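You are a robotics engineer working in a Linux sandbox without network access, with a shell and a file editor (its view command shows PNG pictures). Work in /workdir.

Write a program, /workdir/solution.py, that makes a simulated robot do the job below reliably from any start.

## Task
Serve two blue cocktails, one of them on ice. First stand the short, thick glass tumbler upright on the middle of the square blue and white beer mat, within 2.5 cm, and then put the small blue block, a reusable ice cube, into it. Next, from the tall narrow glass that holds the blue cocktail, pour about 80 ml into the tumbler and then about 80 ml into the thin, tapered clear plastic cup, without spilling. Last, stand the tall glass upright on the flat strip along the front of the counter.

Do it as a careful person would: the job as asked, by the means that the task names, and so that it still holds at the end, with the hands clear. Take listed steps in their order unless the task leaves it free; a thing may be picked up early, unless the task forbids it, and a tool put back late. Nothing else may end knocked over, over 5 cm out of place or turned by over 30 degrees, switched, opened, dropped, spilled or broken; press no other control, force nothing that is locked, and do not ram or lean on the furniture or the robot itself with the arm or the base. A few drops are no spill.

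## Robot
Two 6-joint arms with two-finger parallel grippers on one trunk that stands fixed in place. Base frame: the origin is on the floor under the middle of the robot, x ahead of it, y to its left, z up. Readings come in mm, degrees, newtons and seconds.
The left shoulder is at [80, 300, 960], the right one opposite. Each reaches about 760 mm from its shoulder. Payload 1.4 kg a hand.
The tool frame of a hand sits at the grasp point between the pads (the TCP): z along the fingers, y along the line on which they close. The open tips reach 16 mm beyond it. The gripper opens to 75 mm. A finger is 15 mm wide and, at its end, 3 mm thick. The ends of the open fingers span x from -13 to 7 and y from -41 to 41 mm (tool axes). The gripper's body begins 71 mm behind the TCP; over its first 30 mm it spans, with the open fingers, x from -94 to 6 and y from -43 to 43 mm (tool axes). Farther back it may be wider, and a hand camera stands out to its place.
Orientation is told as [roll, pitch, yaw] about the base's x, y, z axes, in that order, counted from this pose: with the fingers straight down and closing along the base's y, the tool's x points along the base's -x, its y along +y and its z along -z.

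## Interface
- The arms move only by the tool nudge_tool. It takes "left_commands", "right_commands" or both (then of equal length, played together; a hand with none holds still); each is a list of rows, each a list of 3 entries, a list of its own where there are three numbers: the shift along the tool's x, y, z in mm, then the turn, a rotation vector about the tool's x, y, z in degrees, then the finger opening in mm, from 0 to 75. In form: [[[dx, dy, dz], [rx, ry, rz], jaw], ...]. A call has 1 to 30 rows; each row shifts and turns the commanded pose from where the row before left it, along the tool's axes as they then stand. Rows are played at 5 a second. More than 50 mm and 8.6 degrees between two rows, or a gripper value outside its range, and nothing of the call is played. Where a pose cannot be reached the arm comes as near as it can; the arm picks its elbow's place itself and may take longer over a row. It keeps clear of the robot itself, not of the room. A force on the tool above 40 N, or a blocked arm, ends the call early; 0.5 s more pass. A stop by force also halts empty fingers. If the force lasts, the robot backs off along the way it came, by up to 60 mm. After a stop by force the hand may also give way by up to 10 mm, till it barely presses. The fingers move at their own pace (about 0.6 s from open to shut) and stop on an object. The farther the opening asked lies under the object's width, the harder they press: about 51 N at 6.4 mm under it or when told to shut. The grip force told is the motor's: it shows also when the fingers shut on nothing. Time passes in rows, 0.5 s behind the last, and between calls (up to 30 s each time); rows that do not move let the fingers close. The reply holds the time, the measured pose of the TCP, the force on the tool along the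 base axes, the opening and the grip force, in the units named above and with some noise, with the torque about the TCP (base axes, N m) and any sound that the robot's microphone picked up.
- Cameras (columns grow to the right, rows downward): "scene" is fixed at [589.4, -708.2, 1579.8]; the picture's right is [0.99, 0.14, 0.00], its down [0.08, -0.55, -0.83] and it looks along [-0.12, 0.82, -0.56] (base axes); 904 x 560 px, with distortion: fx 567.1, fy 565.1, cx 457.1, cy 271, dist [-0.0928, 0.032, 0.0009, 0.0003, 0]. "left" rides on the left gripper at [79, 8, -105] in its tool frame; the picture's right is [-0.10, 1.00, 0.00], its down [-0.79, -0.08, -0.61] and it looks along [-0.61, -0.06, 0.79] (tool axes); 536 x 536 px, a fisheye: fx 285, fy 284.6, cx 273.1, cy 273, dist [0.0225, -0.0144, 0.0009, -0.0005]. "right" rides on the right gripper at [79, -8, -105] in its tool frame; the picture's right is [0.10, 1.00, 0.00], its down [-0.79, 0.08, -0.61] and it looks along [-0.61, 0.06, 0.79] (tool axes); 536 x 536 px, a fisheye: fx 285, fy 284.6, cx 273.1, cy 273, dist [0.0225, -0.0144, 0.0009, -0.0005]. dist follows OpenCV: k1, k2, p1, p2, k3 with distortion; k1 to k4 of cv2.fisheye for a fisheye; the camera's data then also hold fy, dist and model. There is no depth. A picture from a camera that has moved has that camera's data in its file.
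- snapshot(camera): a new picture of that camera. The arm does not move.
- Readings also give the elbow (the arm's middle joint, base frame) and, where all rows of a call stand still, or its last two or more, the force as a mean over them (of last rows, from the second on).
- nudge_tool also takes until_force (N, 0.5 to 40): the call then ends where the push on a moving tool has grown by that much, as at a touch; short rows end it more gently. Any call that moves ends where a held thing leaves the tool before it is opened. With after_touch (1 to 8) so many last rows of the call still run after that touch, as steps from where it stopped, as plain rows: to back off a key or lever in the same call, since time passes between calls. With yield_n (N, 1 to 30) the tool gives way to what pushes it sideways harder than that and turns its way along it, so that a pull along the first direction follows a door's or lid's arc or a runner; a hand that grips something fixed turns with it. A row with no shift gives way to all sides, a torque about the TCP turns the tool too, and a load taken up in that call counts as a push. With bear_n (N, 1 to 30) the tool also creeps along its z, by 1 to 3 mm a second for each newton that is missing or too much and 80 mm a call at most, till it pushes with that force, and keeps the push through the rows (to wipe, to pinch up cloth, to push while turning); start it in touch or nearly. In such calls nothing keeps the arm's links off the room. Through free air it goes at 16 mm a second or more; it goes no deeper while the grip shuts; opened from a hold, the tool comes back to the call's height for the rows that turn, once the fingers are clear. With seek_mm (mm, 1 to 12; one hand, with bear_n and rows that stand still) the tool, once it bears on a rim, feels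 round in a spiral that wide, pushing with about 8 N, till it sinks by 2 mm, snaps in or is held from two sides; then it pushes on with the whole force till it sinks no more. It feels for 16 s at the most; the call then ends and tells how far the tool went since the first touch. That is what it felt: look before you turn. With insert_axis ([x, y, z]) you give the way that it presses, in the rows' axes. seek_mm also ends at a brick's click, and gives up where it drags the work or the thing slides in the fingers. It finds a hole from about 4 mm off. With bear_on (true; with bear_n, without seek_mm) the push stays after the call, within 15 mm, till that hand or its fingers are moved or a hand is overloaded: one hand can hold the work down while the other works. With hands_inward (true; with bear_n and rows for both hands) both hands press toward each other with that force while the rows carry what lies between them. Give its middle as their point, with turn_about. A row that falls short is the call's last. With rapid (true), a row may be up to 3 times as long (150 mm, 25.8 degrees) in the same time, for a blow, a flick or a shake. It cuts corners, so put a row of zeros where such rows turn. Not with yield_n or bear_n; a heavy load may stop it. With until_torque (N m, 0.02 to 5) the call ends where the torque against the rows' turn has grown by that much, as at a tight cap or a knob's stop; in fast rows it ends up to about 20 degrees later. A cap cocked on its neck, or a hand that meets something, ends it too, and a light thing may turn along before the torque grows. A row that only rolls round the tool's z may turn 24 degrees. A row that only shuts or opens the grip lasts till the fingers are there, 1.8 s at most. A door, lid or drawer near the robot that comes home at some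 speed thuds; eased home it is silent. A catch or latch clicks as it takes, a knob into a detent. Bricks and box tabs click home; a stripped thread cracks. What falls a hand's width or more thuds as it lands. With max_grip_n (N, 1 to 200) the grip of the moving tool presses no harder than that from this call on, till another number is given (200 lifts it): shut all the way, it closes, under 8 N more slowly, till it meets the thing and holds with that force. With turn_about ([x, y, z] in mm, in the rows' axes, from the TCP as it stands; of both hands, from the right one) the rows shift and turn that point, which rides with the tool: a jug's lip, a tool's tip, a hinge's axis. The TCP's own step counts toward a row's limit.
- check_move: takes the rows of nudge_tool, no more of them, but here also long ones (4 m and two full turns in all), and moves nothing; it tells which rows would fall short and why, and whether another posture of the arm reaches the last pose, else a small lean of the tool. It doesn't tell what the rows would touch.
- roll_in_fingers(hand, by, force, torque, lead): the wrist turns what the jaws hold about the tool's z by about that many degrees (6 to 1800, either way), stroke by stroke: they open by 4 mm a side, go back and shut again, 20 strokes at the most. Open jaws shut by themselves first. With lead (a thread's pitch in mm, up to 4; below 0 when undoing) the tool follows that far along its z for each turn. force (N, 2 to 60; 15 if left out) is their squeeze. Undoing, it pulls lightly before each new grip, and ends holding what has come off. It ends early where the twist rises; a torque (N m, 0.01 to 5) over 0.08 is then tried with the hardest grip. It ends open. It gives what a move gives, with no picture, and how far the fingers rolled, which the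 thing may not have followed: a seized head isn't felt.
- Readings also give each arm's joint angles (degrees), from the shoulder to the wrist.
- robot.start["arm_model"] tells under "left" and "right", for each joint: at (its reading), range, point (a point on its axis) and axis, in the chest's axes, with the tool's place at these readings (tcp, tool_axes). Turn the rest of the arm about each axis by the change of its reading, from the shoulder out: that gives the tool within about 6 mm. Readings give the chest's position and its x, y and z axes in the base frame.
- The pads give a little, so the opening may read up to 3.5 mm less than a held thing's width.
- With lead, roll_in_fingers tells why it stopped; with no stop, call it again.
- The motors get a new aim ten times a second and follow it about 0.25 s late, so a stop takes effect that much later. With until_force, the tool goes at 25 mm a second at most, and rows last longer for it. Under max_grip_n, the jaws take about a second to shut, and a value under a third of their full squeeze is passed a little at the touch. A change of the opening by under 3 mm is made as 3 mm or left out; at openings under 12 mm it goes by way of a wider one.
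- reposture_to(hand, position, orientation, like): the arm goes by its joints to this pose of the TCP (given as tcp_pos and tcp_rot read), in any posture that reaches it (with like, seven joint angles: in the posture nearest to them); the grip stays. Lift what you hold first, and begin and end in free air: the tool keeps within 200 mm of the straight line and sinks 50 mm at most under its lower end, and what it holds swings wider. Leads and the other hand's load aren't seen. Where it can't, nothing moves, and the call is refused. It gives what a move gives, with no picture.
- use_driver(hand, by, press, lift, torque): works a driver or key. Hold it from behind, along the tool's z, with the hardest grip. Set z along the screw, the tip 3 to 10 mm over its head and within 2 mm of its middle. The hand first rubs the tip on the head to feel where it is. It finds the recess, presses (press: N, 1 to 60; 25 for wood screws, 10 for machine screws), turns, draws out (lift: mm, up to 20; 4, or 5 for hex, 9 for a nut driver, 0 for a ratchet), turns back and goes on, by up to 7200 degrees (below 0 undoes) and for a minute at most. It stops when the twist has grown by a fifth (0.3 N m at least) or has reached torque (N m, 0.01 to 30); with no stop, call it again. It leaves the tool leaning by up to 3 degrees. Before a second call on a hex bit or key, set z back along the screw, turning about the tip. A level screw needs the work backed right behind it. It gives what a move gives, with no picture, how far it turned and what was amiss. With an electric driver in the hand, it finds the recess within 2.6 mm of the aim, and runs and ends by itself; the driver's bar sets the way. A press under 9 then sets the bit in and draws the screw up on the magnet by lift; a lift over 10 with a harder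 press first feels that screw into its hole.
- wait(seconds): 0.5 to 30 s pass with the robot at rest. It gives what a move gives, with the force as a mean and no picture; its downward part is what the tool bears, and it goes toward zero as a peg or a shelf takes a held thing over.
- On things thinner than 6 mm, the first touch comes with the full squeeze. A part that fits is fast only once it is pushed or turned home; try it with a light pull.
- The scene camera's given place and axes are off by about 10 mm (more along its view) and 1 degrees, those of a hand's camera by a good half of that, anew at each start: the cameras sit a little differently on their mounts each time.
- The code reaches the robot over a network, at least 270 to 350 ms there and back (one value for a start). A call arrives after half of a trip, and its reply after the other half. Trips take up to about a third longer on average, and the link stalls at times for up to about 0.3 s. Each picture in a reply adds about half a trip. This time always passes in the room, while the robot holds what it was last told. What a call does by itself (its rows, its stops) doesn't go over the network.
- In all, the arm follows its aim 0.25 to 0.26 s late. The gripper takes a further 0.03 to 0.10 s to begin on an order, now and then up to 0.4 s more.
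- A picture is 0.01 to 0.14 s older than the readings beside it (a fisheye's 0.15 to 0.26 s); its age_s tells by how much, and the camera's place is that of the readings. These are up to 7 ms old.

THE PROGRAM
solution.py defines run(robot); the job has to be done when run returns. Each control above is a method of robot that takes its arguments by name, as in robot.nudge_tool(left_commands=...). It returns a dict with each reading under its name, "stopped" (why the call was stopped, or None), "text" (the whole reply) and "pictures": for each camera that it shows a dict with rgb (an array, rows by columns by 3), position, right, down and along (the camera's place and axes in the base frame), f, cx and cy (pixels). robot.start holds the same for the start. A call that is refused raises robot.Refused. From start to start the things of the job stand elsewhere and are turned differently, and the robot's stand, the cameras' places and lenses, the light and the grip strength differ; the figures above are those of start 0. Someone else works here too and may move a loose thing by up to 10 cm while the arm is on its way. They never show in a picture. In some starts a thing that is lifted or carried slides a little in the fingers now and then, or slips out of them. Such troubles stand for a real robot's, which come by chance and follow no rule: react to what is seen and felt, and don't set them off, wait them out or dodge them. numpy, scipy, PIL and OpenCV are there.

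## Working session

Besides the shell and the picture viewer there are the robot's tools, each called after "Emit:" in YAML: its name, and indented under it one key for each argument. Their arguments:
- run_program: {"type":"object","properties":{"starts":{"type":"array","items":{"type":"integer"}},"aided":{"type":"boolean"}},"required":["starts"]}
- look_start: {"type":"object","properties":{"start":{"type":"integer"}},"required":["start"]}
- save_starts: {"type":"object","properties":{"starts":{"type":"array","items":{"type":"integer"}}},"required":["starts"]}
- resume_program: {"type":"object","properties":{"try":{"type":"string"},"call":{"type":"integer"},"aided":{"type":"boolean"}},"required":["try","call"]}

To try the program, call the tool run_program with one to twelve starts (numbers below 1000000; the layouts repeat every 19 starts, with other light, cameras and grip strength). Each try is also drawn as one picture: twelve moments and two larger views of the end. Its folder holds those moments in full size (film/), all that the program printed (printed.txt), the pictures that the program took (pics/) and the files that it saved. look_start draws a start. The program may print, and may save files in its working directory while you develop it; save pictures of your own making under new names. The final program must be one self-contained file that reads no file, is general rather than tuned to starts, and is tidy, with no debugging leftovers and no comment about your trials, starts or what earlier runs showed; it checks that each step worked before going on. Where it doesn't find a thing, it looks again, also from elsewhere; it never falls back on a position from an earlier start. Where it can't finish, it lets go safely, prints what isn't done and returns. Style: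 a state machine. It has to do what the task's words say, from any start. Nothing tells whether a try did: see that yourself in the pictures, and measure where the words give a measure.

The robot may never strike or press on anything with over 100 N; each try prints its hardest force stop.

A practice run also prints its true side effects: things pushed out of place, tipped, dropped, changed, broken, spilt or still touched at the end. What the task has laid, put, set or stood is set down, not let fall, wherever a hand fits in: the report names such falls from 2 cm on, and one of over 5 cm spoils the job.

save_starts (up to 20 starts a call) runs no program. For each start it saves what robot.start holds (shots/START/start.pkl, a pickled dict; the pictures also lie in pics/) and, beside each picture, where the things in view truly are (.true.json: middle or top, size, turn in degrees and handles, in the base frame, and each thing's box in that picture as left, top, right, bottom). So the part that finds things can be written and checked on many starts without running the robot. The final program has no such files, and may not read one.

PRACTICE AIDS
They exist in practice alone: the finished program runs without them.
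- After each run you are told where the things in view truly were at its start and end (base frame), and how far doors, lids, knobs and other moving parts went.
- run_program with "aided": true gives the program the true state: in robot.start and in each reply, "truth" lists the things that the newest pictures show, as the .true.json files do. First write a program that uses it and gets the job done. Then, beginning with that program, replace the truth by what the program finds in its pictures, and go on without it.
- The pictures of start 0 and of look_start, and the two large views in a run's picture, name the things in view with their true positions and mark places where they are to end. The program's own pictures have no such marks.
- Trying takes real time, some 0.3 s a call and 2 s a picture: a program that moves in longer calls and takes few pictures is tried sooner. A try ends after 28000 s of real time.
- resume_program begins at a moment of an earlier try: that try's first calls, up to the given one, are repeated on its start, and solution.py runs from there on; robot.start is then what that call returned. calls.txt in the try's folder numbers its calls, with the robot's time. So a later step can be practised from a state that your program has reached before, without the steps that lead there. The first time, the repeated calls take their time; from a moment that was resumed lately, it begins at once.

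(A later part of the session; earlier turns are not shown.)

View /workdir/runs/014_start3018/film.png

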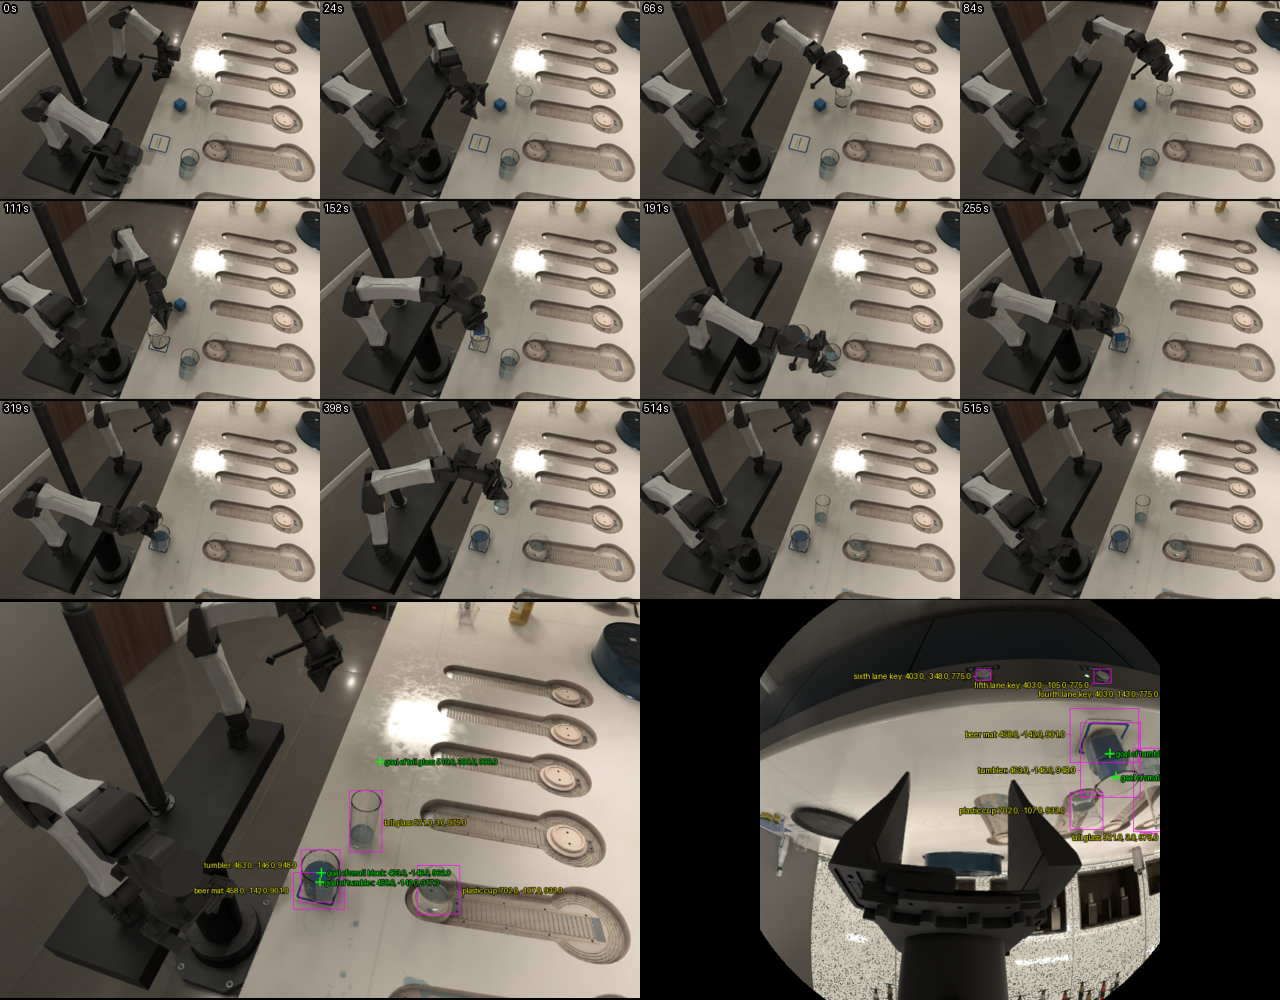

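```bash
cd /workdir/dev && python3 calls.py 014_start3018 92 106 | cut -c1-200; python3 - <<'EOF'
from util import *
m=module(); log=pickle.load(open('/workdir/runs/014_start3018/log.pkl','rb')); np.set_printoptions(precision=1,suppress=True)
r=log[99]; print(r['text'][:900]); 
for n in (98,99):
    r=log[n]
    if r['call']!='nudge_tool': continue
    rows=r['kw']['right_commands']; p,A=r['hands']['right']['command']
    print(n,'start',p)
    for i,(a,b,w) in enumerate(rows):
        p=p+A@np.array(a); A=A@m.turn(b); print(i+1,p,end='; ')
print([ (r['n'],r['places'].get('glass')) for r in log[90:106:3]])
EOF
```

```text
92 t183 pick r 9 pos [ 606.4 -246.4  981.2] cmd-pos [-65.1 -15.2   8.3] F [-4.1 -0.8 -0.3] w 74.9 g 0.1  
93 t185 settle r 4 pos [ 608.9 -245.7  983.3] cmd-pos [-0.9  1.6 -4.4] F [-5.9 -1.4 -0.5] w 74.9 g 0.0  
94 t187 grip r 1 pos [ 609.1 -245.3  983.6] cmd-pos [ 1.3  1.9 -2.2] F [-3.3  0.1  0.2] w 61.4 g 54.8  
95 t191 pick r 19 pos [ 611.1 -243.9 1021.4] cmd-pos [ -0.7   0.5 -40. ] F [ 0.7 -0.2 -2.8] w 61.4 g 55.1  
96 snap right []
97 t195 settle r 9 pos [ 609.7 -245.1 1016.3] cmd-pos [12.5  2.8 51.2] F [-0.2  0.4 -2.9] w 61.4 g 55.0  
98 t198 inspect r 24 pos [ 580.3 -186.4 1152.4] cmd-pos [ 40.1 -57.7 -93.4] F [ 0.3 -0.2  0.8] w 0.0 g 37.8 stopped in row 8 (right hand): the held  
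99 t199 inspect r 0 pos [ 585.3 -186.  1196.5] cmd-pos [-2.9 -0.  13.8] F [-0.3  0.3 -3.5] w 0.0 g 38.0  
100 t200 recover r 0 pos [ 585.3 -185.5 1196.6] cmd-pos [-2.9 -0.5 13.7] F [ 0.2  0.  -1.8] w 0.0 g 38.4  
101 t204 recover r 12 pos [ 578.5 -187.6 1194.1] cmd-pos [ 3.9  1.6 16.2] F [-7.3 -2.  -4.8] w 0.0 g 38.2  
102 t205 grip r 1 pos [ 578.4 -187.1 1193.9] cmd-pos [ 1.8  0.7 -1.5] F [ 0.  -0.6  0.6] w 74.9 g 0.1  
103 snap scene []
104 t208 search r 6 pos [ 573.4 -226.  1171.3] cmd-pos [ 6.8 39.6 21.1] F [-5.8  1.  -4.8] w 74.9 g 0.0  
105 snap right []
106 snap scene []
time: 199.0
left_tcp_pos: [312.8, 366.9, 1076.5]
left_tcp_rot: [-1.2, -25.1, 16.2]
left_contact_force: [-0.1, -0.4, 0.0]
left_torque: [0.02, -0.03, 0.0]
left_grip_width: 36.2
left_gripper_force: 0.0
left_joint angles: [-15.5, -12.0, 0.0, 93.7, 73.1, 89.1, 0.6]
left_elbow: [27.0, 291.0, 1218.0]
right_tcp_pos: [585.3, -186.0, 1196.5]
right_tcp_rot: [-18.9, -86.6, 31.4]
right_contact_force: [-0.3, 0.3, -3.5]
right_torque: [0.04, -0.01, -0.02]
right_grip_width: 0.0
right_gripper_force: 38.0
right_joint angles: [12.3, 6.5, 0.0, 90.1, -3.3, 89.9, -1.1]
right_elbow: [108.9, -288.9, 1222.0]
chest position: [0.1, 0.1, 960.0]
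chest axes: [[1.0, 0.0, 0.0], [0.0, 1.0, 0.0], [0.0, 0.0, 1.0]]
98 start [ 620.4 -244.1 1059. ]
1 [ 619.2 -241.9 1063.8]; 2 [ 616.8 -237.5 1073.3]; 3 [ 613.1 -230.9 1087.6]; 4 [ 608.2 -222.1 1106.5]; 5 [ 603.3 -213.4 1125.3]; 6 [ 598.3 -204.7 1144. ]; 7 [ 587.2 -193.6 1152.1]; 8 [ 570.7 -180.3 1150.9]; 9 [ 554.1 -167.  1149.6]; 10 [ 537.4 -153.8 1148.2]; 11 [ 520.5 -140.6 1146.7]; 12 [ 503.5 -127.4 1145.1]; 13 [ 486.4 -114.3 1143.4]; 14 [ 469.2 -101.4 1141.6]; 15 [ 453.5  -87.1 1142.7]; 16 [ 438.7  -72.3 1151.9]; 17 [ 427.5  -61.3 1160.2]; 18 [ 420.   -54.1 1167.9]; 19 [ 416.2  -50.5 1175. ]; 20 [ 416.2  -50.5 1168.3]; 21 [ 416.1  -50.5 1161.1]; 22 [ 415.9  -50.7 1155. ]; 23 [ 415.8  -50.8 1150.8]; 24 [ 415.7  -50.9 1148.4]; [(90, array([ 603.4, -251.8,  900. ,   -0.1])), (93, array([ 606.8, -248.7,  900. ,   -0.1])), (96, None), (99, None), (102, None), (105, array([ 591.8, -221.2,  900. ,    0. ]))]
```

```bash
cd /workdir && grep -l "held thing left" runs/*/notes.txt runs/*/printed.txt 2>/dev/null | sort -u; dev/notes.sh 'held thing left|slipped out|slid in' runs/009* runs/01* 2>/dev/null | grep -B1 -v '^###' | grep -v '^--' | cut -c1-120
```

```text
runs/009_start15/notes.txt
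runs/009_start15/printed.txt
runs/011_start6/notes.txt
runs/011_start6/printed.txt
runs/013_start2028/notes.txt
runs/013_start2028/printed.txt
runs/013_start2031/notes.txt
runs/013_start2031/printed.txt
runs/014_start3018/notes.txt
runs/014_start3018/printed.txt
### runs/009_start15
#34 t73 STOPPED stopped in row 7 (left hand): the held thing left the tool; the commanded pose is now the measured one
#34 t73 SETBACK the left hand was stopped: stopped in row 7 (left hand): the held thing left the tool; the commanded pos
### runs/011_start6
#29 t61 STOPPED stopped in row 11 (left hand): the held thing left the tool; the commanded pose is now the measured one
#30 t62 SETBACK the left hand was stopped: stopped in row 11 (left hand): the held thing left the tool; the commanded po
### runs/013_start2028
#33 t68 STOPPED stopped in row 10 (left hand): the held thing left the tool; the commanded pose is now the measured one
#34 t68 SETBACK the left hand was stopped: stopped in row 10 (left hand): the held thing left the tool; the commanded po
### runs/013_start2030
#28 t64 SETBACK the tumbler slipped out
### runs/013_start2031
#34 t71 STOPPED stopped in row 8 (right hand): the held thing left the tool; the commanded pose is now the measured one
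#35 t72 SETBACK the right hand was stopped: stopped in row 8 (right hand): the held thing left the tool; the commanded p
### runs/014_start3004
#29 t59 SETBACK the tumbler slid in the fingers
### runs/014_start3018
#33 t77 SETBACK the tumbler slid in the fingers
#98 t198 STOPPED stopped in row 8 (right hand): the held thing left the tool; the commanded pose is now the measured one
#99 t199 SETBACK the right hand was stopped: stopped in row 8 (right hand): the held thing left the tool; the commanded 
### runs/014_start3020
#92 t168 SETBACK the glass slid in the fingers
```

```bash
cd /workdir && cat > dev/tpour.py <<'EOF'
"""each tip: planned and achieved"""
import sys,re,glob; sys.path.insert(0,'/workdir/dev')
from util import *
m=module(); rows=[]
for run in sys.argv[1:]:
    txt=open(run+'/notes.txt').read().replace('np.float64','').splitlines(); G=None; tip=None; lean=None; out=[]
    for l in txt:
        if 'seat glass' in l: lean=[float(x) for x in re.findall(r'-?\d+\.\d*',l.split('lean')[1])]
        if 'TIP' in l: tip=float(l.split('had')[1].split()[0]); aside=float(l.split('plan')[1].split()[0]); lean0=lean
        if 'GAUGE' in l:
            x=[float(v) for v in re.findall(r'-?\d+\.\d+',l.split('GAUGE')[1])]; V,a,b,lag=x
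            if tip:
                k=0 if a!=G[1] else 1; s=G[1+k]; portion=80-s-(28 if s<25 else 1); want=min(m.brimming_tilt(G[0]-portion)+G[3],87)
                rows.append((k,s<25,portion,G[0]-V,tip-want,lag,G[3],lean[1]-lean0[1],V,aside))
                out.append('%s%.0f>%.0f(t%+.1f l%.1f)'%('TC'[k],s+portion,s+G[0]-V,tip-want,lag))
            G=x; tip=None
    print(run[5:].replace('start',''),' '.join(out))
R=np.array(rows,float)
for k in (0,1):
    for f in (1,0):
        Q=R[(R[:,0]==k)&(R[:,1]==f)]; e=Q[:,3]-Q[:,2]
        print('TC'[k],'first' if f else 'later',len(Q),'err %.1f +- %.1f'%(e.mean(),e.std()),'tilt err %.2f +- %.2f'%(Q[:,4].mean(),Q[:,4].std()),'lag %.2f +- %.2f'%(Q[:,5].mean(),Q[:,5].std()),'dlag %.2f +- %.2f'%((Q[:,5]-Q[:,6]).mean(),(Q[:,5]-Q[:,6]).std()))
np.save('/tmp/pours.npy',R)
print([(v,round(m.brimming_tilt(v),1)) for v in (200,150,120,100,70,40,30)])
EOF
python3 dev/tpour.py runs/013_* runs/014_*
```

```text
013_2014 T52>36(t-0.5 l2.2) T79>82(t-0.2 l1.7) C52>59(t+0.1 l0.9) C79>70(t+0.4 l2.4) C79>83(t+0.4 l-1.0)
013_2015 T52>53(t-0.1 l1.7) T79>73(t-0.2 l2.2) C52>57(t-0.3 l1.4) C79>81(t+0.2 l1.4)
013_2016 T52>48(t-0.3 l2.0) T79>87(t+0.6 l1.7) C52>54(t-0.0 l1.6) C79>80(t+0.2 l0.6)
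013_2018 T52>52(t+0.3 l2.1) T79>83(t+0.2 l1.9) C52>50(t+0.0 l2.2) C79>74(t-0.5 l2.2)
013_2019 T52>41(t-0.6 l2.4) T79>80(t+0.3 l2.5) C52>59(t+0.5 l2.3) C79>76(t+0.4 l3.1)
013_2021 T52>53(t+0.6 l2.2) T79>80(t+0.3 l2.4) C52>62(t+0.3 l1.5) C79>73(t-0.4 l1.8)
013_2023 T52>49(t-0.0 l1.9) T79>85(t+0.0 l1.2) C52>47(t-0.3 l1.6) C79>81(t+0.2 l1.5)
013_2025 T52>42(t-0.8 l2.0) T79>82(t+0.1 l1.7) C52>61(t+0.2 l0.8) C79>68(t-0.3 l2.0) C79>86(t+0.2 l1.3)
013_2027 T52>53(t+0.3 l1.9) T79>79(t+0.1 l2.1) C52>55(t-0.4 l1.4) C79>76(t-0.3 l1.7)
013_2028 T52>54(t+0.3 l1.9) T79>65(t-0.7 l2.5) T79>92(t+0.3 l0.8) C52>38(t+0.4 l3.1) C79>91(t+0.3 l3.1)
013_2030 T52>51(t+0.0 l1.8) T79>72(t-0.0 l2.6) T79>79(t+0.4 l1.5) C52>47(t+0.1 l1.2) C79>74(t-0.2 l1.6)
013_2031 T52>46(t+0.1 l2.5) T79>84(t+0.3 l2.2) C52>55(t+0.1 l2.0) C79>75(t+0.3 l2.8)
014_3002 T52>55(t+0.2 l1.7) T79>80(t+0.4 l2.0) C52>57(t+0.2 l1.6) C79>80(t+0.2 l1.6)
014_3004 T52>56(t+0.3 l1.7) T79>73(t-0.2 l2.1) T79>81(t+0.3 l1.0) C52>49(t+0.4 l1.6) C79>73(t+0.4 l1.5)
014_3005 T52>48(t+0.2 l2.5) T79>88(t+0.5 l2.0) C52>59(t+0.3 l1.3) C79>76(t-0.0 l1.6)
014_3008 T52>49(t+0.2 l0.9) T79>69(t+0.0 l2.0) T79>80(t-0.1 l1.8) C52>55(t+0.3 l1.8) C79>71(t-0.2 l2.4) C79>65(t-0.2 l2.4) C79>79(t-0.1 l2.4)
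014_3010 T52>53(t+0.0 l1.7) T79>82(t+0.1 l1.4) C52>48(t+0.1 l1.9) C79>77(t+0.0 l2.0)
014_3012 T52>50(t-0.0 l1.9) T79>84(t+0.2 l1.6) C52>57(t+0.1 l1.1) C79>80(t-0.0 l0.9)
014_3014 T52>53(t+0.3 l2.1) T79>75(t+0.7 l1.5) C52>56(t+0.5 l3.2) C79>90(t+0.1 l1.8)
014_3016 T52>41(t-0.2 l2.7) T79>73(t-0.2 l3.0) C52>57(t+0.2 l1.3) C79>75(t-0.5 l0.3)
014_3017 T52>52(t-0.1 l1.7) T79>76(t-0.0 l1.9) C52>53(t+0.1 l1.9) C79>82(t+0.4 l1.9)
014_3018 T52>58(t-0.1 l1.6) T79>72(t+0.2 l2.4) T79>70(t-0.4 l2.6) T79>74(t-0.3 l2.8) C52>53(t-0.1 l1.5) C79>79(t+0.4 l1.9)
014_3019 T52>46(t-0.2 l2.1) T79>83(t+0.6 l2.3) C52>59(t+0.5 l1.4) C79>74(t+0.1 l1.0)
014_3020 T52>45(t-0.1 l0.9) T79>52(t+0.0 l2.1) T79>90(t+0.4 l1.3) C52>43(t-0.0 l2.3) C79>75(t+0.1 l2.9)
T first 24 err -2.7 +- 5.3 tilt err -0.01 +- 0.31 lag 1.93 +- 0.41 dlag 0.13 +- 0.41
T later 31 err -0.8 +- 7.9 tilt err 0.12 +- 0.31 lag 1.96 +- 0.52 dlag -0.06 +- 0.65
C first 24 err 1.8 +- 5.8 tilt err 0.14 +- 0.24 lag 1.70 +- 0.58 dlag -0.15 +- 0.89
C later 28 err -1.7 +- 5.8 tilt err 0.06 +- 0.28 lag 1.75 +- 0.86 dlag -0.03 +- 0.90
[(200, 62.6), (150, 69.0), (120, 72.2), (100, 74.3), (70, 77.6), (40, 81.3), (30, 82.7)]
```

```bash
cd /workdir && dev/notes.sh 'SETBACK|GAUGE|TIP|seat glass|holds glass|level' runs/014_start3020 runs/014_start3008 | sed -E "s/bounds.*expected/exp/; s/'tumbler'/T/; s/'cup'/C/" | cut -c1-120
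```

```text
### runs/014_start3020
#89 t159 seat glass 0.81 shift [31.1 1.1 -7.5] slid 32.0 lean [-0.7 -4.3 0. ]
#92 t168 SETBACK the glass slid in the fingers
#107 t194 seat glass 0.90 shift [-1.9 -0.1 -0.4] slid 1.9 lean [0.1 0. -0. ]
#108 t197 holds glass right pitch 75.0 az 35 width 61.0 61.0 foot [81.8 -0.1 23.1] offsets [0.2 -0. 0.5 4.2 -0.8 1.4 6.5
#112 t207 seat glass 0.98 shift [0.7 -0.3 3.1] slid 3.0 lean [0.1 3.7 -0. ]
#112 t207 level (204.45, 0.79) exp None
#114 t211 seat glass 0.99 shift [-0. 0. -0.] slid 3.0 lean [0.1 3.7 -0. ]
#114 t211 level (203.79, 0.68) exp None
#114 t211 GAUGE V 204.1 {T: 0.0, C: 0.0} lag 1.80
#120 t233 TIP had 70.46 plan -68.0 26.15
#121 t233 seat glass 0.91 shift [-0.3 0.3 9.6] slid 12.4 lean [0.1 7.9 -0. ]
#121 t233 level (159.45, 0.68) exp 167.01
#121 t233 GAUGE V 159.5 {T: (44.66), C: 0.0} lag 0.94
#125 t243 seat glass 0.85 shift [-0. -0.1 -0.1] slid 12.4 lean [0.1 7.9 -0. ]
#125 t243 level (158.81, 0.63) exp 159.45
#125 t243 GAUGE V 158.8 {T: (45.30), C: 0.0} lag 0.94
#131 t265 TIP had 72.60 plan -68.0 26.16
#132 t265 seat glass 0.83 shift [-3.8 0.1 12. ] slid 24.9 lean [-0.3 14. 0. ]
#132 t265 level (151.09, 0.74) exp 142.69
#134 t269 seat glass 0.80 shift [-0.1 0.2 -0.2] slid 24.7 lean [-0.4 13.7 0. ]
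#134 t269 level (153.02, 0.88) exp 141.16
#134 t269 GAUGE V 152.1 {T: (52.06), C: 0.0} lag 2.11
#138 t278 seat glass 0.81 shift [0. 0.1 0. ] slid 24.7 lean [-0.4 13.6 0. ]
#138 t278 level (153.66, 0.79) exp 152.05
#138 t278 GAUGE V 153.7 {T: (50.45), C: 0.0} lag 2.11
#141 t284 seat glass 0.79 shift [0.2 0.2 0.2] slid 24.9 lean [-0.5 13.7 0. ]
#162 t326 seat glass 0.87 shift [-1. 0.2 -0.5] slid 1.1 lean [-0. -0.3 0. ]
#163 t330 holds glass right pitch 75.0 az 55 width 61.9 61.9 foot [82.7 0.2 22. ] offsets [0.3 -0.2 1.1 3.9 -0.7 1.9 6. 
#167 t338 seat glass 0.96 shift [-0.7 -0.2 0.9] slid 1.7 lean [-0.1 2.1 0. ]
#167 t338 level (150.45, 0.56) exp 153.66
#167 t338 GAUGE V 150.5 {T: (53.66), C: 0.0} lag 2.11
#173 t359 TIP had 74.08 plan -68.0 26.22
#174 t359 seat glass 0.96 shift [-0.1 0. 0.2] slid 1.8 lean [-0.1 2.1 0. ]
#174 t359 level (112.94, 0.69) exp 121.57
#176 t363 seat glass 0.96 shift [0.1 -0.1 0. ] slid 1.8 lean [-0.1 2.1 0. ]
#176 t363 level (116.09, 0.67) exp 122.01
#176 t363 GAUGE V 114.5 {T: (89.59), C: 0.0} lag 1.32
#180 t374 seat glass 0.96 shift [5. -0.1 4. ] slid 5.7 lean [-0.4 4.9 0. ]
#180 t374 level (117.35, 0.70) exp 114.52
#180 t374 GAUGE V 117.4 {T: (89.59), C: 0.0} lag 1.32
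#186 t398 TIP had 79.44 plan -68.0 0.19
#187 t398 seat glass 0.94 shift [0.1 0.1 0. ] slid 5.8 lean [-0.4 4.9 0. ]
#187 t398 level (74.31, 0.73) exp 65.50
#189 t402 seat glass 0.94 shift [-0.2 0. -0.1] slid 5.6 lean [-0.4 4.9 0. ]
#189 t402 level (73.69, 0.89) exp 65.48
#189 t402 GAUGE V 74.0 {T: (89.59), C: (43.35)} lag 2.30
#193 t411 seat glass 0.86 shift [2.3 -0.4 8.2] slid 14.0 lean [-0.1 9.8 0. ]
#193 t411 level (67.54, 0.88) exp 74.00
#193 t411 GAUGE V 67.5 {T: (89.59), C: (49.81)} lag 2.30
#199 t435 TIP had 83.89 plan -68.0 0.27
#200 t435 seat glass 0.81 shift [0.1 -0.1 0.1] slid 14.1 lean [-0.1 9.9 0. ]
#200 t435 level (42.52, 0.62) exp 38.20
#200 t435 GAUGE V 42.5 {T: (89.59), C: (74.83)} lag 2.87
#203 t440 seat glass 0.83 shift [0. -0. 0.2] slid 14.3 lean [-0. 10. 0.]
### runs/014_start3008
#89 t177 seat glass 0.87 shift [-0.6 0.3 -0.6] slid 1.0 lean [-0.1 -0. 0. ]
#90 t180 holds glass right pitch 75.0 az 8 width 60.8 60.8 foot [88.8 0.3 20.3] offsets [-0.7 1. -0.1 4.1 2.1 2. 0.7 0.9
#94 t189 seat glass 0.90 shift [-0.1 0.1 -0.5] slid 1.4 lean [-0.2 -0.1 0. ]
#94 t189 level (202.47, 0.77) exp None
#96 t193 seat glass 0.92 shift [-0.1 0.1 -0.5] slid 2.0 lean [-0.3 -0.2 0. ]
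#96 t193 level (201.15, 0.88) exp None
#96 t193 GAUGE V 201.8 {T: 0.0, C: 0.0} lag 1.80
#102 t216 TIP had 70.96 plan -68.0 23.44
#103 t216 seat glass 0.79 shift [4.3 0.4 5.2] slid 5.0 lean [-0.3 3.6 0. ]
#103 t216 level (152.37, 0.87) exp 160.88
#105 t220 seat glass 0.84 shift [0. -0.1 -0.2] slid 4.9 lean [-0.4 3.5 0. ]
#105 t220 level (152.37, 0.88) exp 160.24
#105 t220 GAUGE V 152.4 {T: (49.43), C: 0.0} lag 0.93
#109 t229 seat glass 0.87 shift [0.1 0.1 -0. ] slid 5.0 lean [-0.5 3.5 0. ]
#109 t229 level (151.09, 0.80) exp 152.37
#109 t229 GAUGE V 151.1 {T: (50.72), C: 0.0} lag 0.93
#115 t251 TIP had 72.79 plan -68.0 23.44
#116 t251 seat glass 0.85 shift [-0. 0.1 0.1] slid 5.1 lean [-0.5 3.5 0. ]
#116 t251 level (131.29, 0.78) exp 122.47
#118 t255 seat glass 0.82 shift [-0.1 -0.1 0. ] slid 4.9 lean [-0.5 3.6 0. ]
#118 t255 level (135.10, 0.76) exp 123.14
#118 t255 GAUGE V 133.2 {T: (68.61), C: 0.0} lag 2.00
#122 t264 seat glass 0.86 shift [0.1 0.1 0. ] slid 5.1 lean [-0.5 3.6 0. ]
#122 t264 level (131.29, 0.77) exp 133.19
#122 t264 GAUGE V 131.3 {T: (70.52), C: 0.0} lag 2.00
#128 t286 TIP had 73.72 plan -68.0 23.44
#129 t286 seat glass 0.84 shift [0. 0. 0.1] slid 5.1 lean [-0.5 3.6 0. ]
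#129 t286 level (121.78, 0.77) exp 123.99
#129 t286 GAUGE V 121.8 {T: (80.03), C: 0.0} lag 1.76
#133 t296 seat glass 0.80 shift [0.1 -0. -0.2] slid 5.1 lean [-0.5 3.5 0. ]
#133 t296 level (120.51, 0.87) exp 121.78
#133 t296 GAUGE V 120.5 {T: (80.03), C: 0.0} lag 1.76
#138 t317 TIP had 79.82 plan 68.0 7.33
#139 t317 seat glass 0.83 shift [0.1 -0. -0. ] slid 5.1 lean [-0.5 3.5 0. ]
#139 t317 level (65.69, 0.77) exp 65.80
#139 t317 GAUGE V 65.7 {T: (80.03), C: (54.81)} lag 1.75
#143 t327 seat glass 0.82 shift [0.1 0.2 0. ] slid 5.2 lean [-0.5 3.5 0. ]
#143 t327 level (66.31, 0.76) exp 65.69
#143 t327 GAUGE V 66.3 {T: (80.03), C: (54.20)} lag 1.75
#148 t348 TIP had 82.61 plan 68.0 7.35
#149 t348 seat glass 0.82 shift [-0.1 -0.3 0.9] slid 5.7 lean [-0.4 4. 0. ]
#149 t348 level (49.19, 0.48) exp 44.17
#149 t348 GAUGE V 49.2 {T: (80.03), C: (71.31)} lag 2.39
#153 t358 seat glass 0.84 shift [-1. -0.7 4.9] slid 9.5 lean [-0.2 7.4 0. ]
#153 t358 level (51.63, 0.51) exp 49.19
#153 t358 GAUGE V 51.6 {T: (80.03), C: (68.88)} lag 2.39
#159 t381 TIP had 83.26 plan 68.0 7.35
#160 t381 seat glass 0.75 shift [0.7 0.5 5. ] slid 14.6 lean [-0.2 12.4 0. ]
#160 t381 level (55.29, 0.59) exp 51.63
#160 t381 GAUGE V 55.3 {T: (80.03), C: (65.22)} lag 2.39
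#164 t391 seat glass 0.67 shift [4.1 -1. -5.2] slid 11.8 lean [0.6 9.8 -0. ]
#164 t391 level (53.46, 0.42) exp 55.29
#164 t391 GAUGE V 53.5 {T: (80.03), C: (67.05)} lag 2.39
#170 t414 TIP had 83.43 plan 68.0 17.36
#171 t414 seat glass 0.46 shift [0.3 1.7 -9.4] slid 8.1 lean [-0.1 2.9 0. ]
#173 t419 seat glass 0.42 shift [0.5 1.4 -6.8] slid 8.5 lean [0.3 4.1 -0. ]
#175 t423 seat glass 0.44 shift [0.4 1. -2.2] slid 10.5 lean [0.2 6.2 -0. ]
#177 t427 seat glass 0.46 shift [0.2 1.2 -5.4] slid 8.7 lean [0.2 4.8 -0. ]
#177 t427 GAUGE V 42.0 {T: (80.03), C: (78.55)} lag 2.39
#180 t433 seat glass 0.48 shift [0.2 1.8 -5.4] slid 8.7 lean [-0.1 5.3 0. ]
```

```bash
cd /workdir && cat dev/showseat.py dev/runv.py | cut -c1-220; python3 dev/showseat.py 014_start3008:143,153,160,164,171,177 2>&1 | tail -8 | cut -c1-200
```

```text
"""showseat.py run:n,n ...: pictures with the load's outline as found"""
from runv import *
m=module(); ims=[]
for a,(r,h,v,T) in ((a.split(':')[0],x) for a in sys.argv[1:] for x in replay(m,'runs/'+a.split(':')[0],lambda r:str(r['n']) in a.split(':')[1].split(','))):
    v=h.masked(h.in_tool_axes(v),h.width(),None); im=big(v,1); L=h.load
    L2,s=m.SEATS[L.name](v,L)
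    for l,col in ((L,(0,255,0)),(L2,(255,0,0))):
        eye=(v.position-l.foot)@l.axes
        P=m.glass_curves(eye[None])[0].reshape(-1,3) if l.name=='glass' else (m.TUMBLER_FLOOR if l.name=='tumbler' else m.CUBE).outline(eye)[0]
        dots(im,v.project(m.posed(P[::3],l.foot,l.axes)),1,col,r=.8)
    ims.append(label(im[::-1,::-1],'%s #%d %.2f'%(a,r['n'],s)))
c=min(len(ims),3); ims+=[0*ims[0]]*(-len(ims)%c)
cv2.imwrite('/tmp/a.png',np.vstack([np.hstack(ims[i:i+c]) for i in range(0,len(ims),c)])[...,::-1])
from truepose import *
import copy
def replay(m,run,want=lambda r:True):
    """yields (record, hand, view, truth) for each picture of a run, with the hand's state as it was"""
    log=pickle.load(open(run+'/log.pkl','rb')); T={}
    class R: pass
    r0=R(); r0.start=dict(log[0]); r0.start['pictures']={c:load(f'{run}/pics/000_{c}.png') for c in('left','right')}
    H={'left':m.Hand(r0,'left',1),'right':m.Hand(r0,'right',-1)}; last=log[0]
    fs=iter([f for f in sorted(glob.glob(run+'/pics/*.png'),key=lambda f:int(os.path.basename(f).split('_')[0])) if not os.path.basename(f).startswith('000_')])
    for i,r in enumerate(log):
        for t in r.get('truth',[]): T[t['name']]=t
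        if 'left_tcp_pos' in r: last=r
        if i==0 or not r['pictures']: continue
        F={c:next(fs) for c in r['pictures']}
        if not want(r): continue
        c,f=list(F.items())[0]; assert c in os.path.basename(f),(c,f); r['file']=f
        pic=load(f); nxt=log[min(i+1,len(log)-1)]; r['next']=nxt
        class Rob:
            def snapshot(s,camera): return {'pictures':{camera:pic}}
        if c=='scene':
            sc=m.SceneCamera(Rob()); sc.offsets=nxt['scene']; yield r,None,sc.look(),dict(T); continue
        h=H[c]; S=r['hands'][c]; h.robot=Rob(); h.reading=last; h.offsets=nxt['hands'][c]['offsets']; h.mount=log[-1]['hands'][c]['mount']; h.opening=S['opening']
        h.load=S['load'] and m.Load(*S['load']); h.aim=S['aim']
        yield r,h,h.look(),dict(T)
```

View /tmp/a.png

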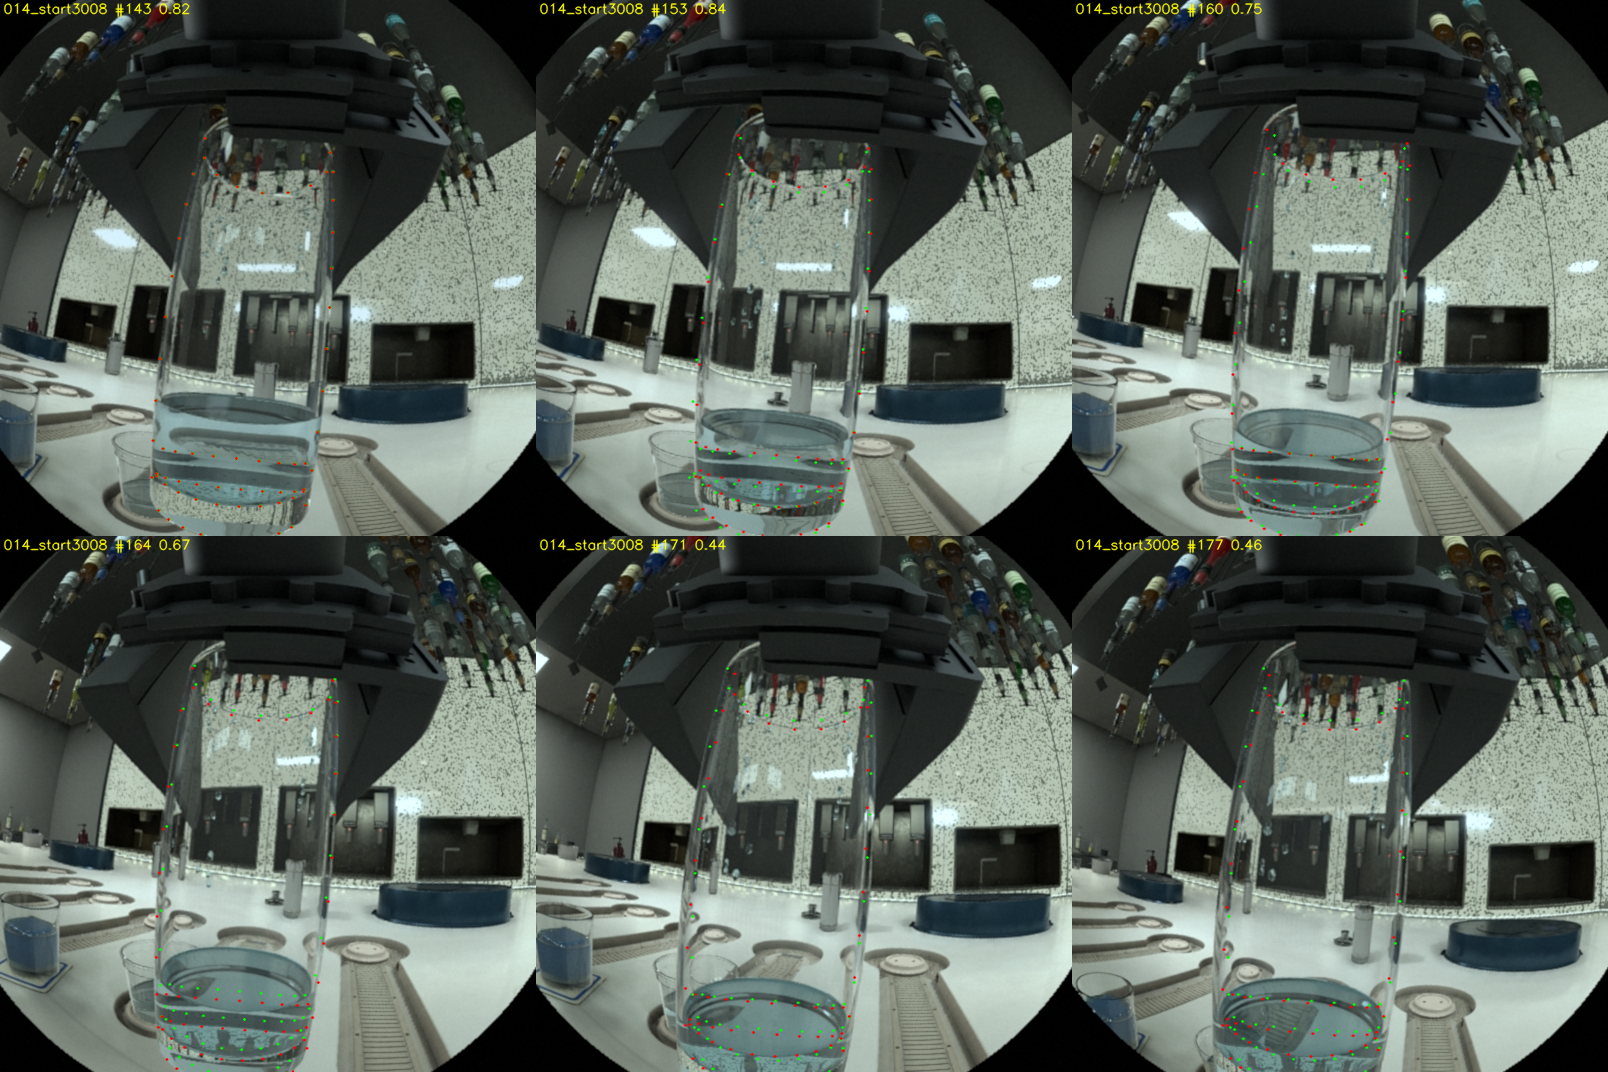

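```bash
cd /workdir && cat > dev/tseat4.py <<'EOF'
"""wide search for the glass's seat"""
from runv import *
m=module(); ims=[]
for a,(r,h,v,T) in ((a.split(':')[0],x) for a in sys.argv[1:] for x in replay(m,'runs/'+a.split(':')[0],lambda r:str(r['n']) in a.split(':')[1].split(','))):
    v=h.masked(h.in_tool_axes(v),h.width(),None); im=big(v,1); L=h.load; C=m.CloseUp(v); res=[]
    A=m.attitude(0,75).T; L0=L._replace(foot=L.seat,axes=A)
    for lean in (-16,-8,0,8,16,24):
        for slide in (0,15,30,45):
            R=m.turn([0,lean,0]); g=L0._replace(foot=R@L0.foot-slide*(R@L0.axes)[:,2],axes=R@L0.axes)
            f,s=C.locate(g,np.array([7,5,1.5,1.5,4])); res.append((s,f))
    res.sort(key=lambda x:-x[0])
    print(r['n'],'w',h.width(),' | '.join('%.2f lean %.1f grip %.0f depth %.1f'%(s,f.lean()[1],-f.foot@f.axes[:,2],np.cross([0,1,0],f.axes[:,2])@f.foot) for s,f in res[:4]))
    s,l=res[0]; eye=(v.position-l.foot)@l.axes
    dots(im,v.project(m.posed(m.glass_curves(eye[None])[0].reshape(-1,3)[::3],l.foot,l.axes)),1,(255,0,0),r=.8)
    ims.append(label(im[::-1,::-1],'%s #%d %.2f'%(a,r['n'],s)))
c=min(len(ims),3); ims+=[0*ims[0]]*(-len(ims)%c)
cv2.imwrite('/tmp/a.png',np.vstack([np.hstack(ims[i:i+c]) for i in range(0,len(ims),c)])[...,::-1])
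EOF
python3 dev/tseat4.py 014_start3008:143,160,164,171,177 013_start2028:194 | cut -c1-220
```

```text
143 w 60.6 0.82 lean 3.9 grip 96 depth -6.5 | 0.82 lean 3.1 grip 96 depth -6.3 | 0.82 lean 4.1 grip 97 depth -6.3 | 0.81 lean 2.4 grip 96 depth -6.5
160 w 59.9 0.75 lean 12.6 grip 99 depth -11.7 | 0.75 lean 12.9 grip 99 depth -11.7 | 0.75 lean 11.8 grip 98 depth -11.7 | 0.69 lean 9.5 grip 103 depth -4.2
164 w 59.7 0.67 lean 9.9 grip 101 depth -13.6 | 0.67 lean 8.9 grip 100 depth -13.5 | 0.67 lean 9.9 grip 101 depth -13.6 | 0.63 lean 7.9 grip 101 depth -10.3
171 w 59.3 0.46 lean 3.2 grip 99 depth -10.2 | 0.45 lean 3.7 grip 99 depth -10.0 | 0.45 lean 2.6 grip 99 depth -10.1 | 0.44 lean 3.1 grip 99 depth -9.5
177 w 59.3 0.46 lean 4.6 grip 100 depth -9.4 | 0.46 lean 4.6 grip 100 depth -9.4 | 0.46 lean 4.2 grip 100 depth -9.3 | 0.46 lean 4.2 grip 100 depth -9.3
194 w 58.8 0.59 lean -8.1 grip 75 depth 1.5 | 0.59 lean -8.3 grip 75 depth 1.3 | 0.58 lean -6.5 grip 75 depth -0.4 | 0.56 lean -3.3 grip 99 depth -17.9
```

View /tmp/a.png

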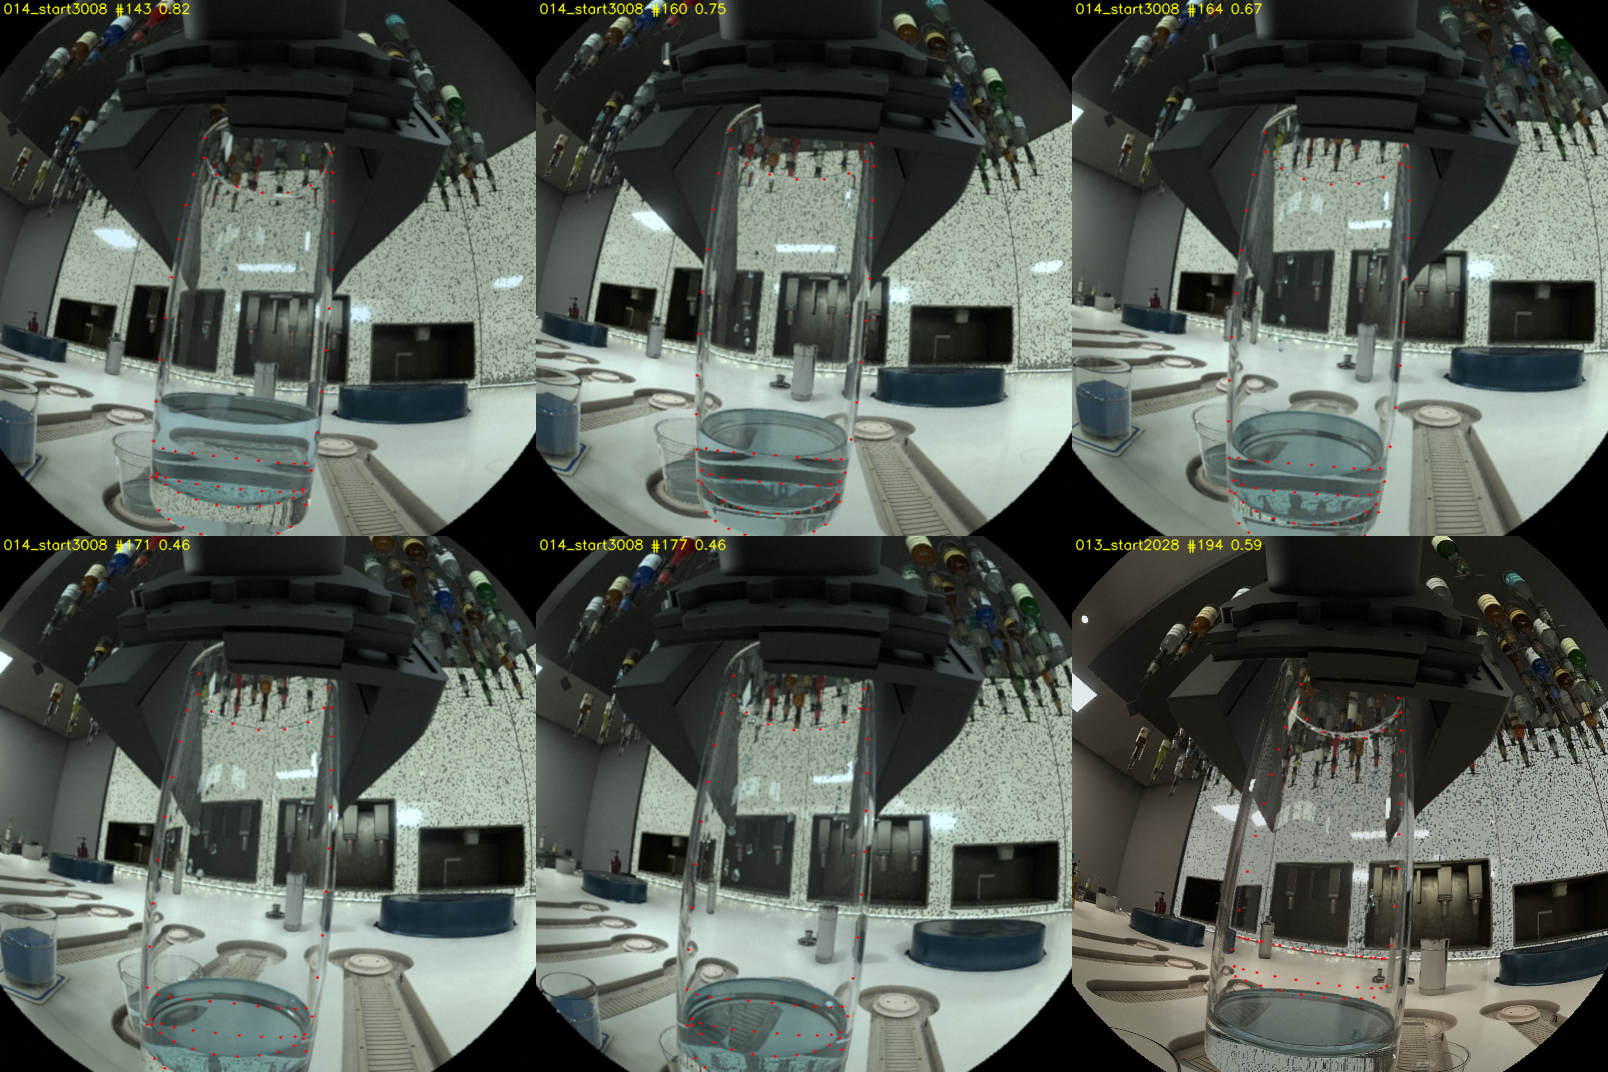

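```bash
cd /workdir && cat > dev/tseat5.py <<'EOF'
"""seat of the glass at each gauge picture"""
import sys,re; sys.path.insert(0,'/workdir/dev')
from runv import *
m=module(); rows=[]
for run in sys.argv[1:]:
    log=pickle.load(open(run+'/log.pkl','rb')); N={}
    for l in open(run+'/notes.txt').read().replace('np.float64','').splitlines():
        n=int(l.split()[0][1:]) if l[0]=='#' else -1
        if 'seat glass' in l: N.setdefault(n,{})['s']=float(l.split('glass')[1].split()[0])
        if ' level ' in l: x=re.findall(r'-?\d+\.\d+',l); N.setdefault(n,{})['v']=float(x[0]); N[n]['q']=float(x[1])
    out=[]
    for n,d in N.items():
        if n+1>=len(log): continue
        c=log[n]['kw']['camera']; H=log[n+1]['hands'][c]; L=H['load'] and m.Load(*H['load'])
        if not L: continue
        view=m.View(load(f'{run}/pics/000_{c}.png')) if not out else view
        eye=(H['mount'][0]-L.foot)@L.axes; P=m.posed(m.wall(m.bearing(eye),13.3)[None],L.foot,L.axes)
        y=view.lens((P-H['mount'][0])@H['mount'][1])[0,1]
        g=-L.foot@L.axes[:,2]; dep=np.cross([0,1,0],L.axes[:,2])@L.foot
        rows.append((len(out),g,dep,L.lean()[1],y,d['s'],d.get('v',np.nan),d.get('q',np.nan))); out.append(rows[-1])
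    o=np.array(out); print(run[5:].replace('start',''),'first g%.0f d%.0f l%.0f y%.0f'%tuple(o[0,1:5]),'| g %.0f..%.0f d %.0f..%.0f l %.0f..%.0f y %.0f..%.0f seat %.2f..%.2f'%tuple(np.stack([o[:,1:6].min(0),o[:,1:6].max(0)],1).ravel()))
R=np.array(rows)
for a,b in ((-50,15),(15,25),(25,35),(35,45),(45,60),(60,200)):
    Q=R[(R[:,4]>=a)&(R[:,4]<b)]
    if len(Q): print('y',a,b,len(Q),'seat %.2f level %.2f'%(Q[:,5].mean(),np.nanmean(Q[:,7])))
EOF
python3 dev/tseat5.py runs/013_* runs/014_* 2>&1 | cut -c1-200
```

```text
013_2014 first g86 d-5 l-0 y104 | g 84..102 d -19..-3 l -3..8 y 53..112 seat 0.73..0.89
013_2015 first g85 d1 l-0 y89 | g 85..85 d -0..1 l -0..0 y 89..90 seat 0.84..0.93
013_2016 first g86 d-2 l-1 y80 | g 86..95 d -9..-2 l -1..7 y 42..80 seat 0.77..0.91
013_2018 first g87 d-4 l-1 y86 | g 87..87 d -4..-3 l -1..-1 y 86..87 seat 0.86..0.96
013_2019 first g85 d-2 l-0 y126 | g 84..85 d -2..-1 l -4..-0 y 126..134 seat 0.70..0.86
013_2021 first g86 d-2 l-1 y104 | g 86..86 d -2..-2 l -1..-1 y 104..105 seat 0.82..0.90
013_2023 first g88 d-3 l-1 y105 | g 88..88 d -3..-2 l -1..-0 y 105..105 seat 0.85..0.92
013_2025 first g86 d-3 l-1 y79 | g 86..86 d -4..-3 l -1..-0 y 79..80 seat 0.84..0.97
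013_2027 first g88 d-2 l0 y52 | g 88..91 d -3..-2 l 0..6 y 43..52 seat 0.78..0.88
013_2028 first g86 d-4 l-1 y75 | g 85..97 d -22..-4 l -4..3 y 16..76 seat 0.49..0.98
013_2030 first g89 d-1 l-0 y82 | g 88..98 d -5..-1 l -0..7 y 55..82 seat 0.79..0.94
013_2031 first g88 d-3 l0 y74 | g 88..99 d -4..-3 l 0..5 y 43..74 seat 0.84..0.94
014_3002 first g86 d-4 l-0 y96 | g 86..86 d -4..-3 l -0..0 y 95..96 seat 0.82..0.92
014_3004 first g87 d-3 l-0 y84 | g 87..88 d -8..-3 l -0..6 y 76..84 seat 0.80..0.96
014_3005 first g87 d-2 l-0 y92 | g 87..87 d -3..-2 l -1..0 y 92..93 seat 0.88..0.92
014_3008 first g91 d-3 l-0 y48 | g 91..101 d -14..-3 l -0..12 y 11..49 seat 0.42..0.92
014_3010 first g86 d-4 l-1 y81 | g 86..86 d -4..-4 l -1..-0 y 81..82 seat 0.87..0.92
014_3012 first g87 d-4 l-1 y84 | g 87..87 d -4..-4 l -1..-1 y 84..85 seat 0.80..0.91
014_3014 first g88 d-1 l-0 y85 | g 87..94 d -15..-1 l -0..7 y 50..86 seat 0.79..0.92
014_3016 first g87 d-2 l-0 y75 | g 86..92 d -15..-2 l -1..6 y 46..78 seat 0.81..0.99
014_3017 first g86 d-0 l-0 y91 | g 86..87 d -4..-0 l -1..-0 y 79..91 seat 0.84..0.99
014_3018 first g88 d-3 l-1 y93 | g 86..105 d -4..-0 l -1..11 y 54..97 seat 0.78..0.93
014_3019 first g85 d-5 l-0 y92 | g 85..100 d -20..-5 l -2..5 y 35..92 seat 0.79..0.90
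014_3020 first g119 d-8 l-4 y4 | g 85..119 d -8..4 l -4..14 y 4..108 seat 0.79..0.99
y -50 15 7 seat 0.53 level 0.43
y 15 25 5 seat 0.68 level 0.43
y 25 35 15 seat 0.81 level 0.76
y 35 45 13 seat 0.82 level 0.71
y 45 60 38 seat 0.83 level 0.79
y 60 200 252 seat 0.88 level 0.78
```

```bash
cd /workdir && python3 dev/tpour.py runs/012_* runs/013_* runs/014_* >/dev/null; python3 - <<'EOF'
import numpy as np
np.set_printoptions(precision=2,suppress=True,linewidth=200)
R=np.load('/tmp/pours.npy') # k first portion got tilterr lag lagprev dlean V aside
ok=(np.abs(R[:,7])<.6)&(R[:,3]>6)
prevok=np.r_[False,ok[:-1]]
for k in (0,1):
  for f in (1,0):
    s=(R[:,0]==k)&(R[:,1]==f)&ok; Q=R[s]; print('TC'[k],f,len(Q),'lag %.2f+-%.2f'%(Q[:,5].mean(),Q[:,5].std()),'V %.0f'%Q[:,8].mean(),end=' ')
    Q=R[s&prevok]
    if not(k==0 and f==1):
        b=np.polyfit(Q[:,6],Q[:,5],1); print('n',len(Q),'slope %.2f'%b[0],'resid %.2f'%(Q[:,5]-np.polyval(b,Q[:,6])).std(),'last %.2f+-%.2f'%((Q[:,5]-Q[:,6]).mean(),(Q[:,5]-Q[:,6]).std()),end=' ')
    Q=R[s]; print('corr(lag,tilterr) %.2f'%np.corrcoef(Q[:,4],Q[:,5])[0,1],'by side',[('%.2f'%Q[Q[:,9]*g>0,5].mean(),int((Q[:,9]*g>0).sum())) for g in(-1,1) if (Q[:,9]*g>0).any()])
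s=~ok; print('slid',R[s][:,[0,1,3,5,7]].T)
EOF
```

```text
T 1 25 lag 1.94+-0.33 V 149 corr(lag,tilterr) -0.11 by side [('1.94', 25)]
T 0 29 lag 1.91+-0.42 V 120 n 22 slope 0.76 resid 0.34 last -0.01+-0.35 corr(lag,tilterr) -0.15 by side [('1.91', 29)]
C 1 20 lag 1.57+-0.40 V 66 n 18 slope 0.04 resid 0.41 last -0.26+-0.54 corr(lag,tilterr) 0.10 by side [('1.85', 4), ('1.50', 16)]
C 0 24 lag 1.97+-0.50 V 42 n 16 slope 0.57 resid 0.49 last 0.31+-0.53 corr(lag,tilterr) 0.11 by side [('2.16', 6), ('1.91', 18)]
slid [[ 0.    0.    1.    1.    0.    1.    1.    0.    0.    1.    1.    0.    1.    1.    1.    0.    1.    1.    0.    1.    1.    0.    1.    1.    0.    0.    1.    1.    0.    1.    0.    1.
   1.    0.    1.    1.    1.    0.    0.    0.    1.    1.    0.    0.  ]
 [ 0.    0.    1.    0.    1.    0.    1.    1.    0.    1.    0.    0.    0.    1.    0.    1.    1.    1.    1.    0.    0.    0.    1.    0.    0.    0.    1.    1.    0.    0.    1.    0.
   0.    0.    1.    1.    0.    1.    0.    0.    1.    0.    1.    0.  ]
 [18.6  13.1  34.5  43.   56.6  26.4  47.4  37.7  28.1  44.8  37.1  18.7  31.9  63.9  40.9  57.2  55.3  59.   36.2  13.1  26.7  25.6  38.5  53.1  21.1   6.3  46.9  55.4   8.5  23.2  49.4  -3.7
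  11.5  23.1  56.1  57.5  13.4  57.8  -1.9   3.8  52.6  14.   44.6   6.7 ]
 [ 1.31  0.69  0.6   2.13  1.68  1.14  1.46  1.28  1.92  1.57  0.6  -0.28  3.75  2.42  2.42  1.93  1.25  1.46  2.21 -1.03  0.62  0.82  3.07  3.07  2.63  1.53  1.25  1.97  0.98  1.54  0.93  2.39
   2.39  1.53  3.25  1.34  0.3   1.6   2.6   2.84  1.46  1.    0.94  2.11]
 [ 3.7   2.    5.2  -4.9   0.8   3.9   0.8   4.2   3.4   3.1   4.    7.1  -3.9  -3.7  -3.5  -0.8   0.6  -0.6   1.5   5.3   1.8   2.   -0.8  -3.8   1.2   2.9   3.3   1.3   3.    2.8   3.7   5.
  -5.    5.   -3.4   3.1   1.7   1.2   0.8   0.1   2.2   3.4   4.2   5.8 ]]
```

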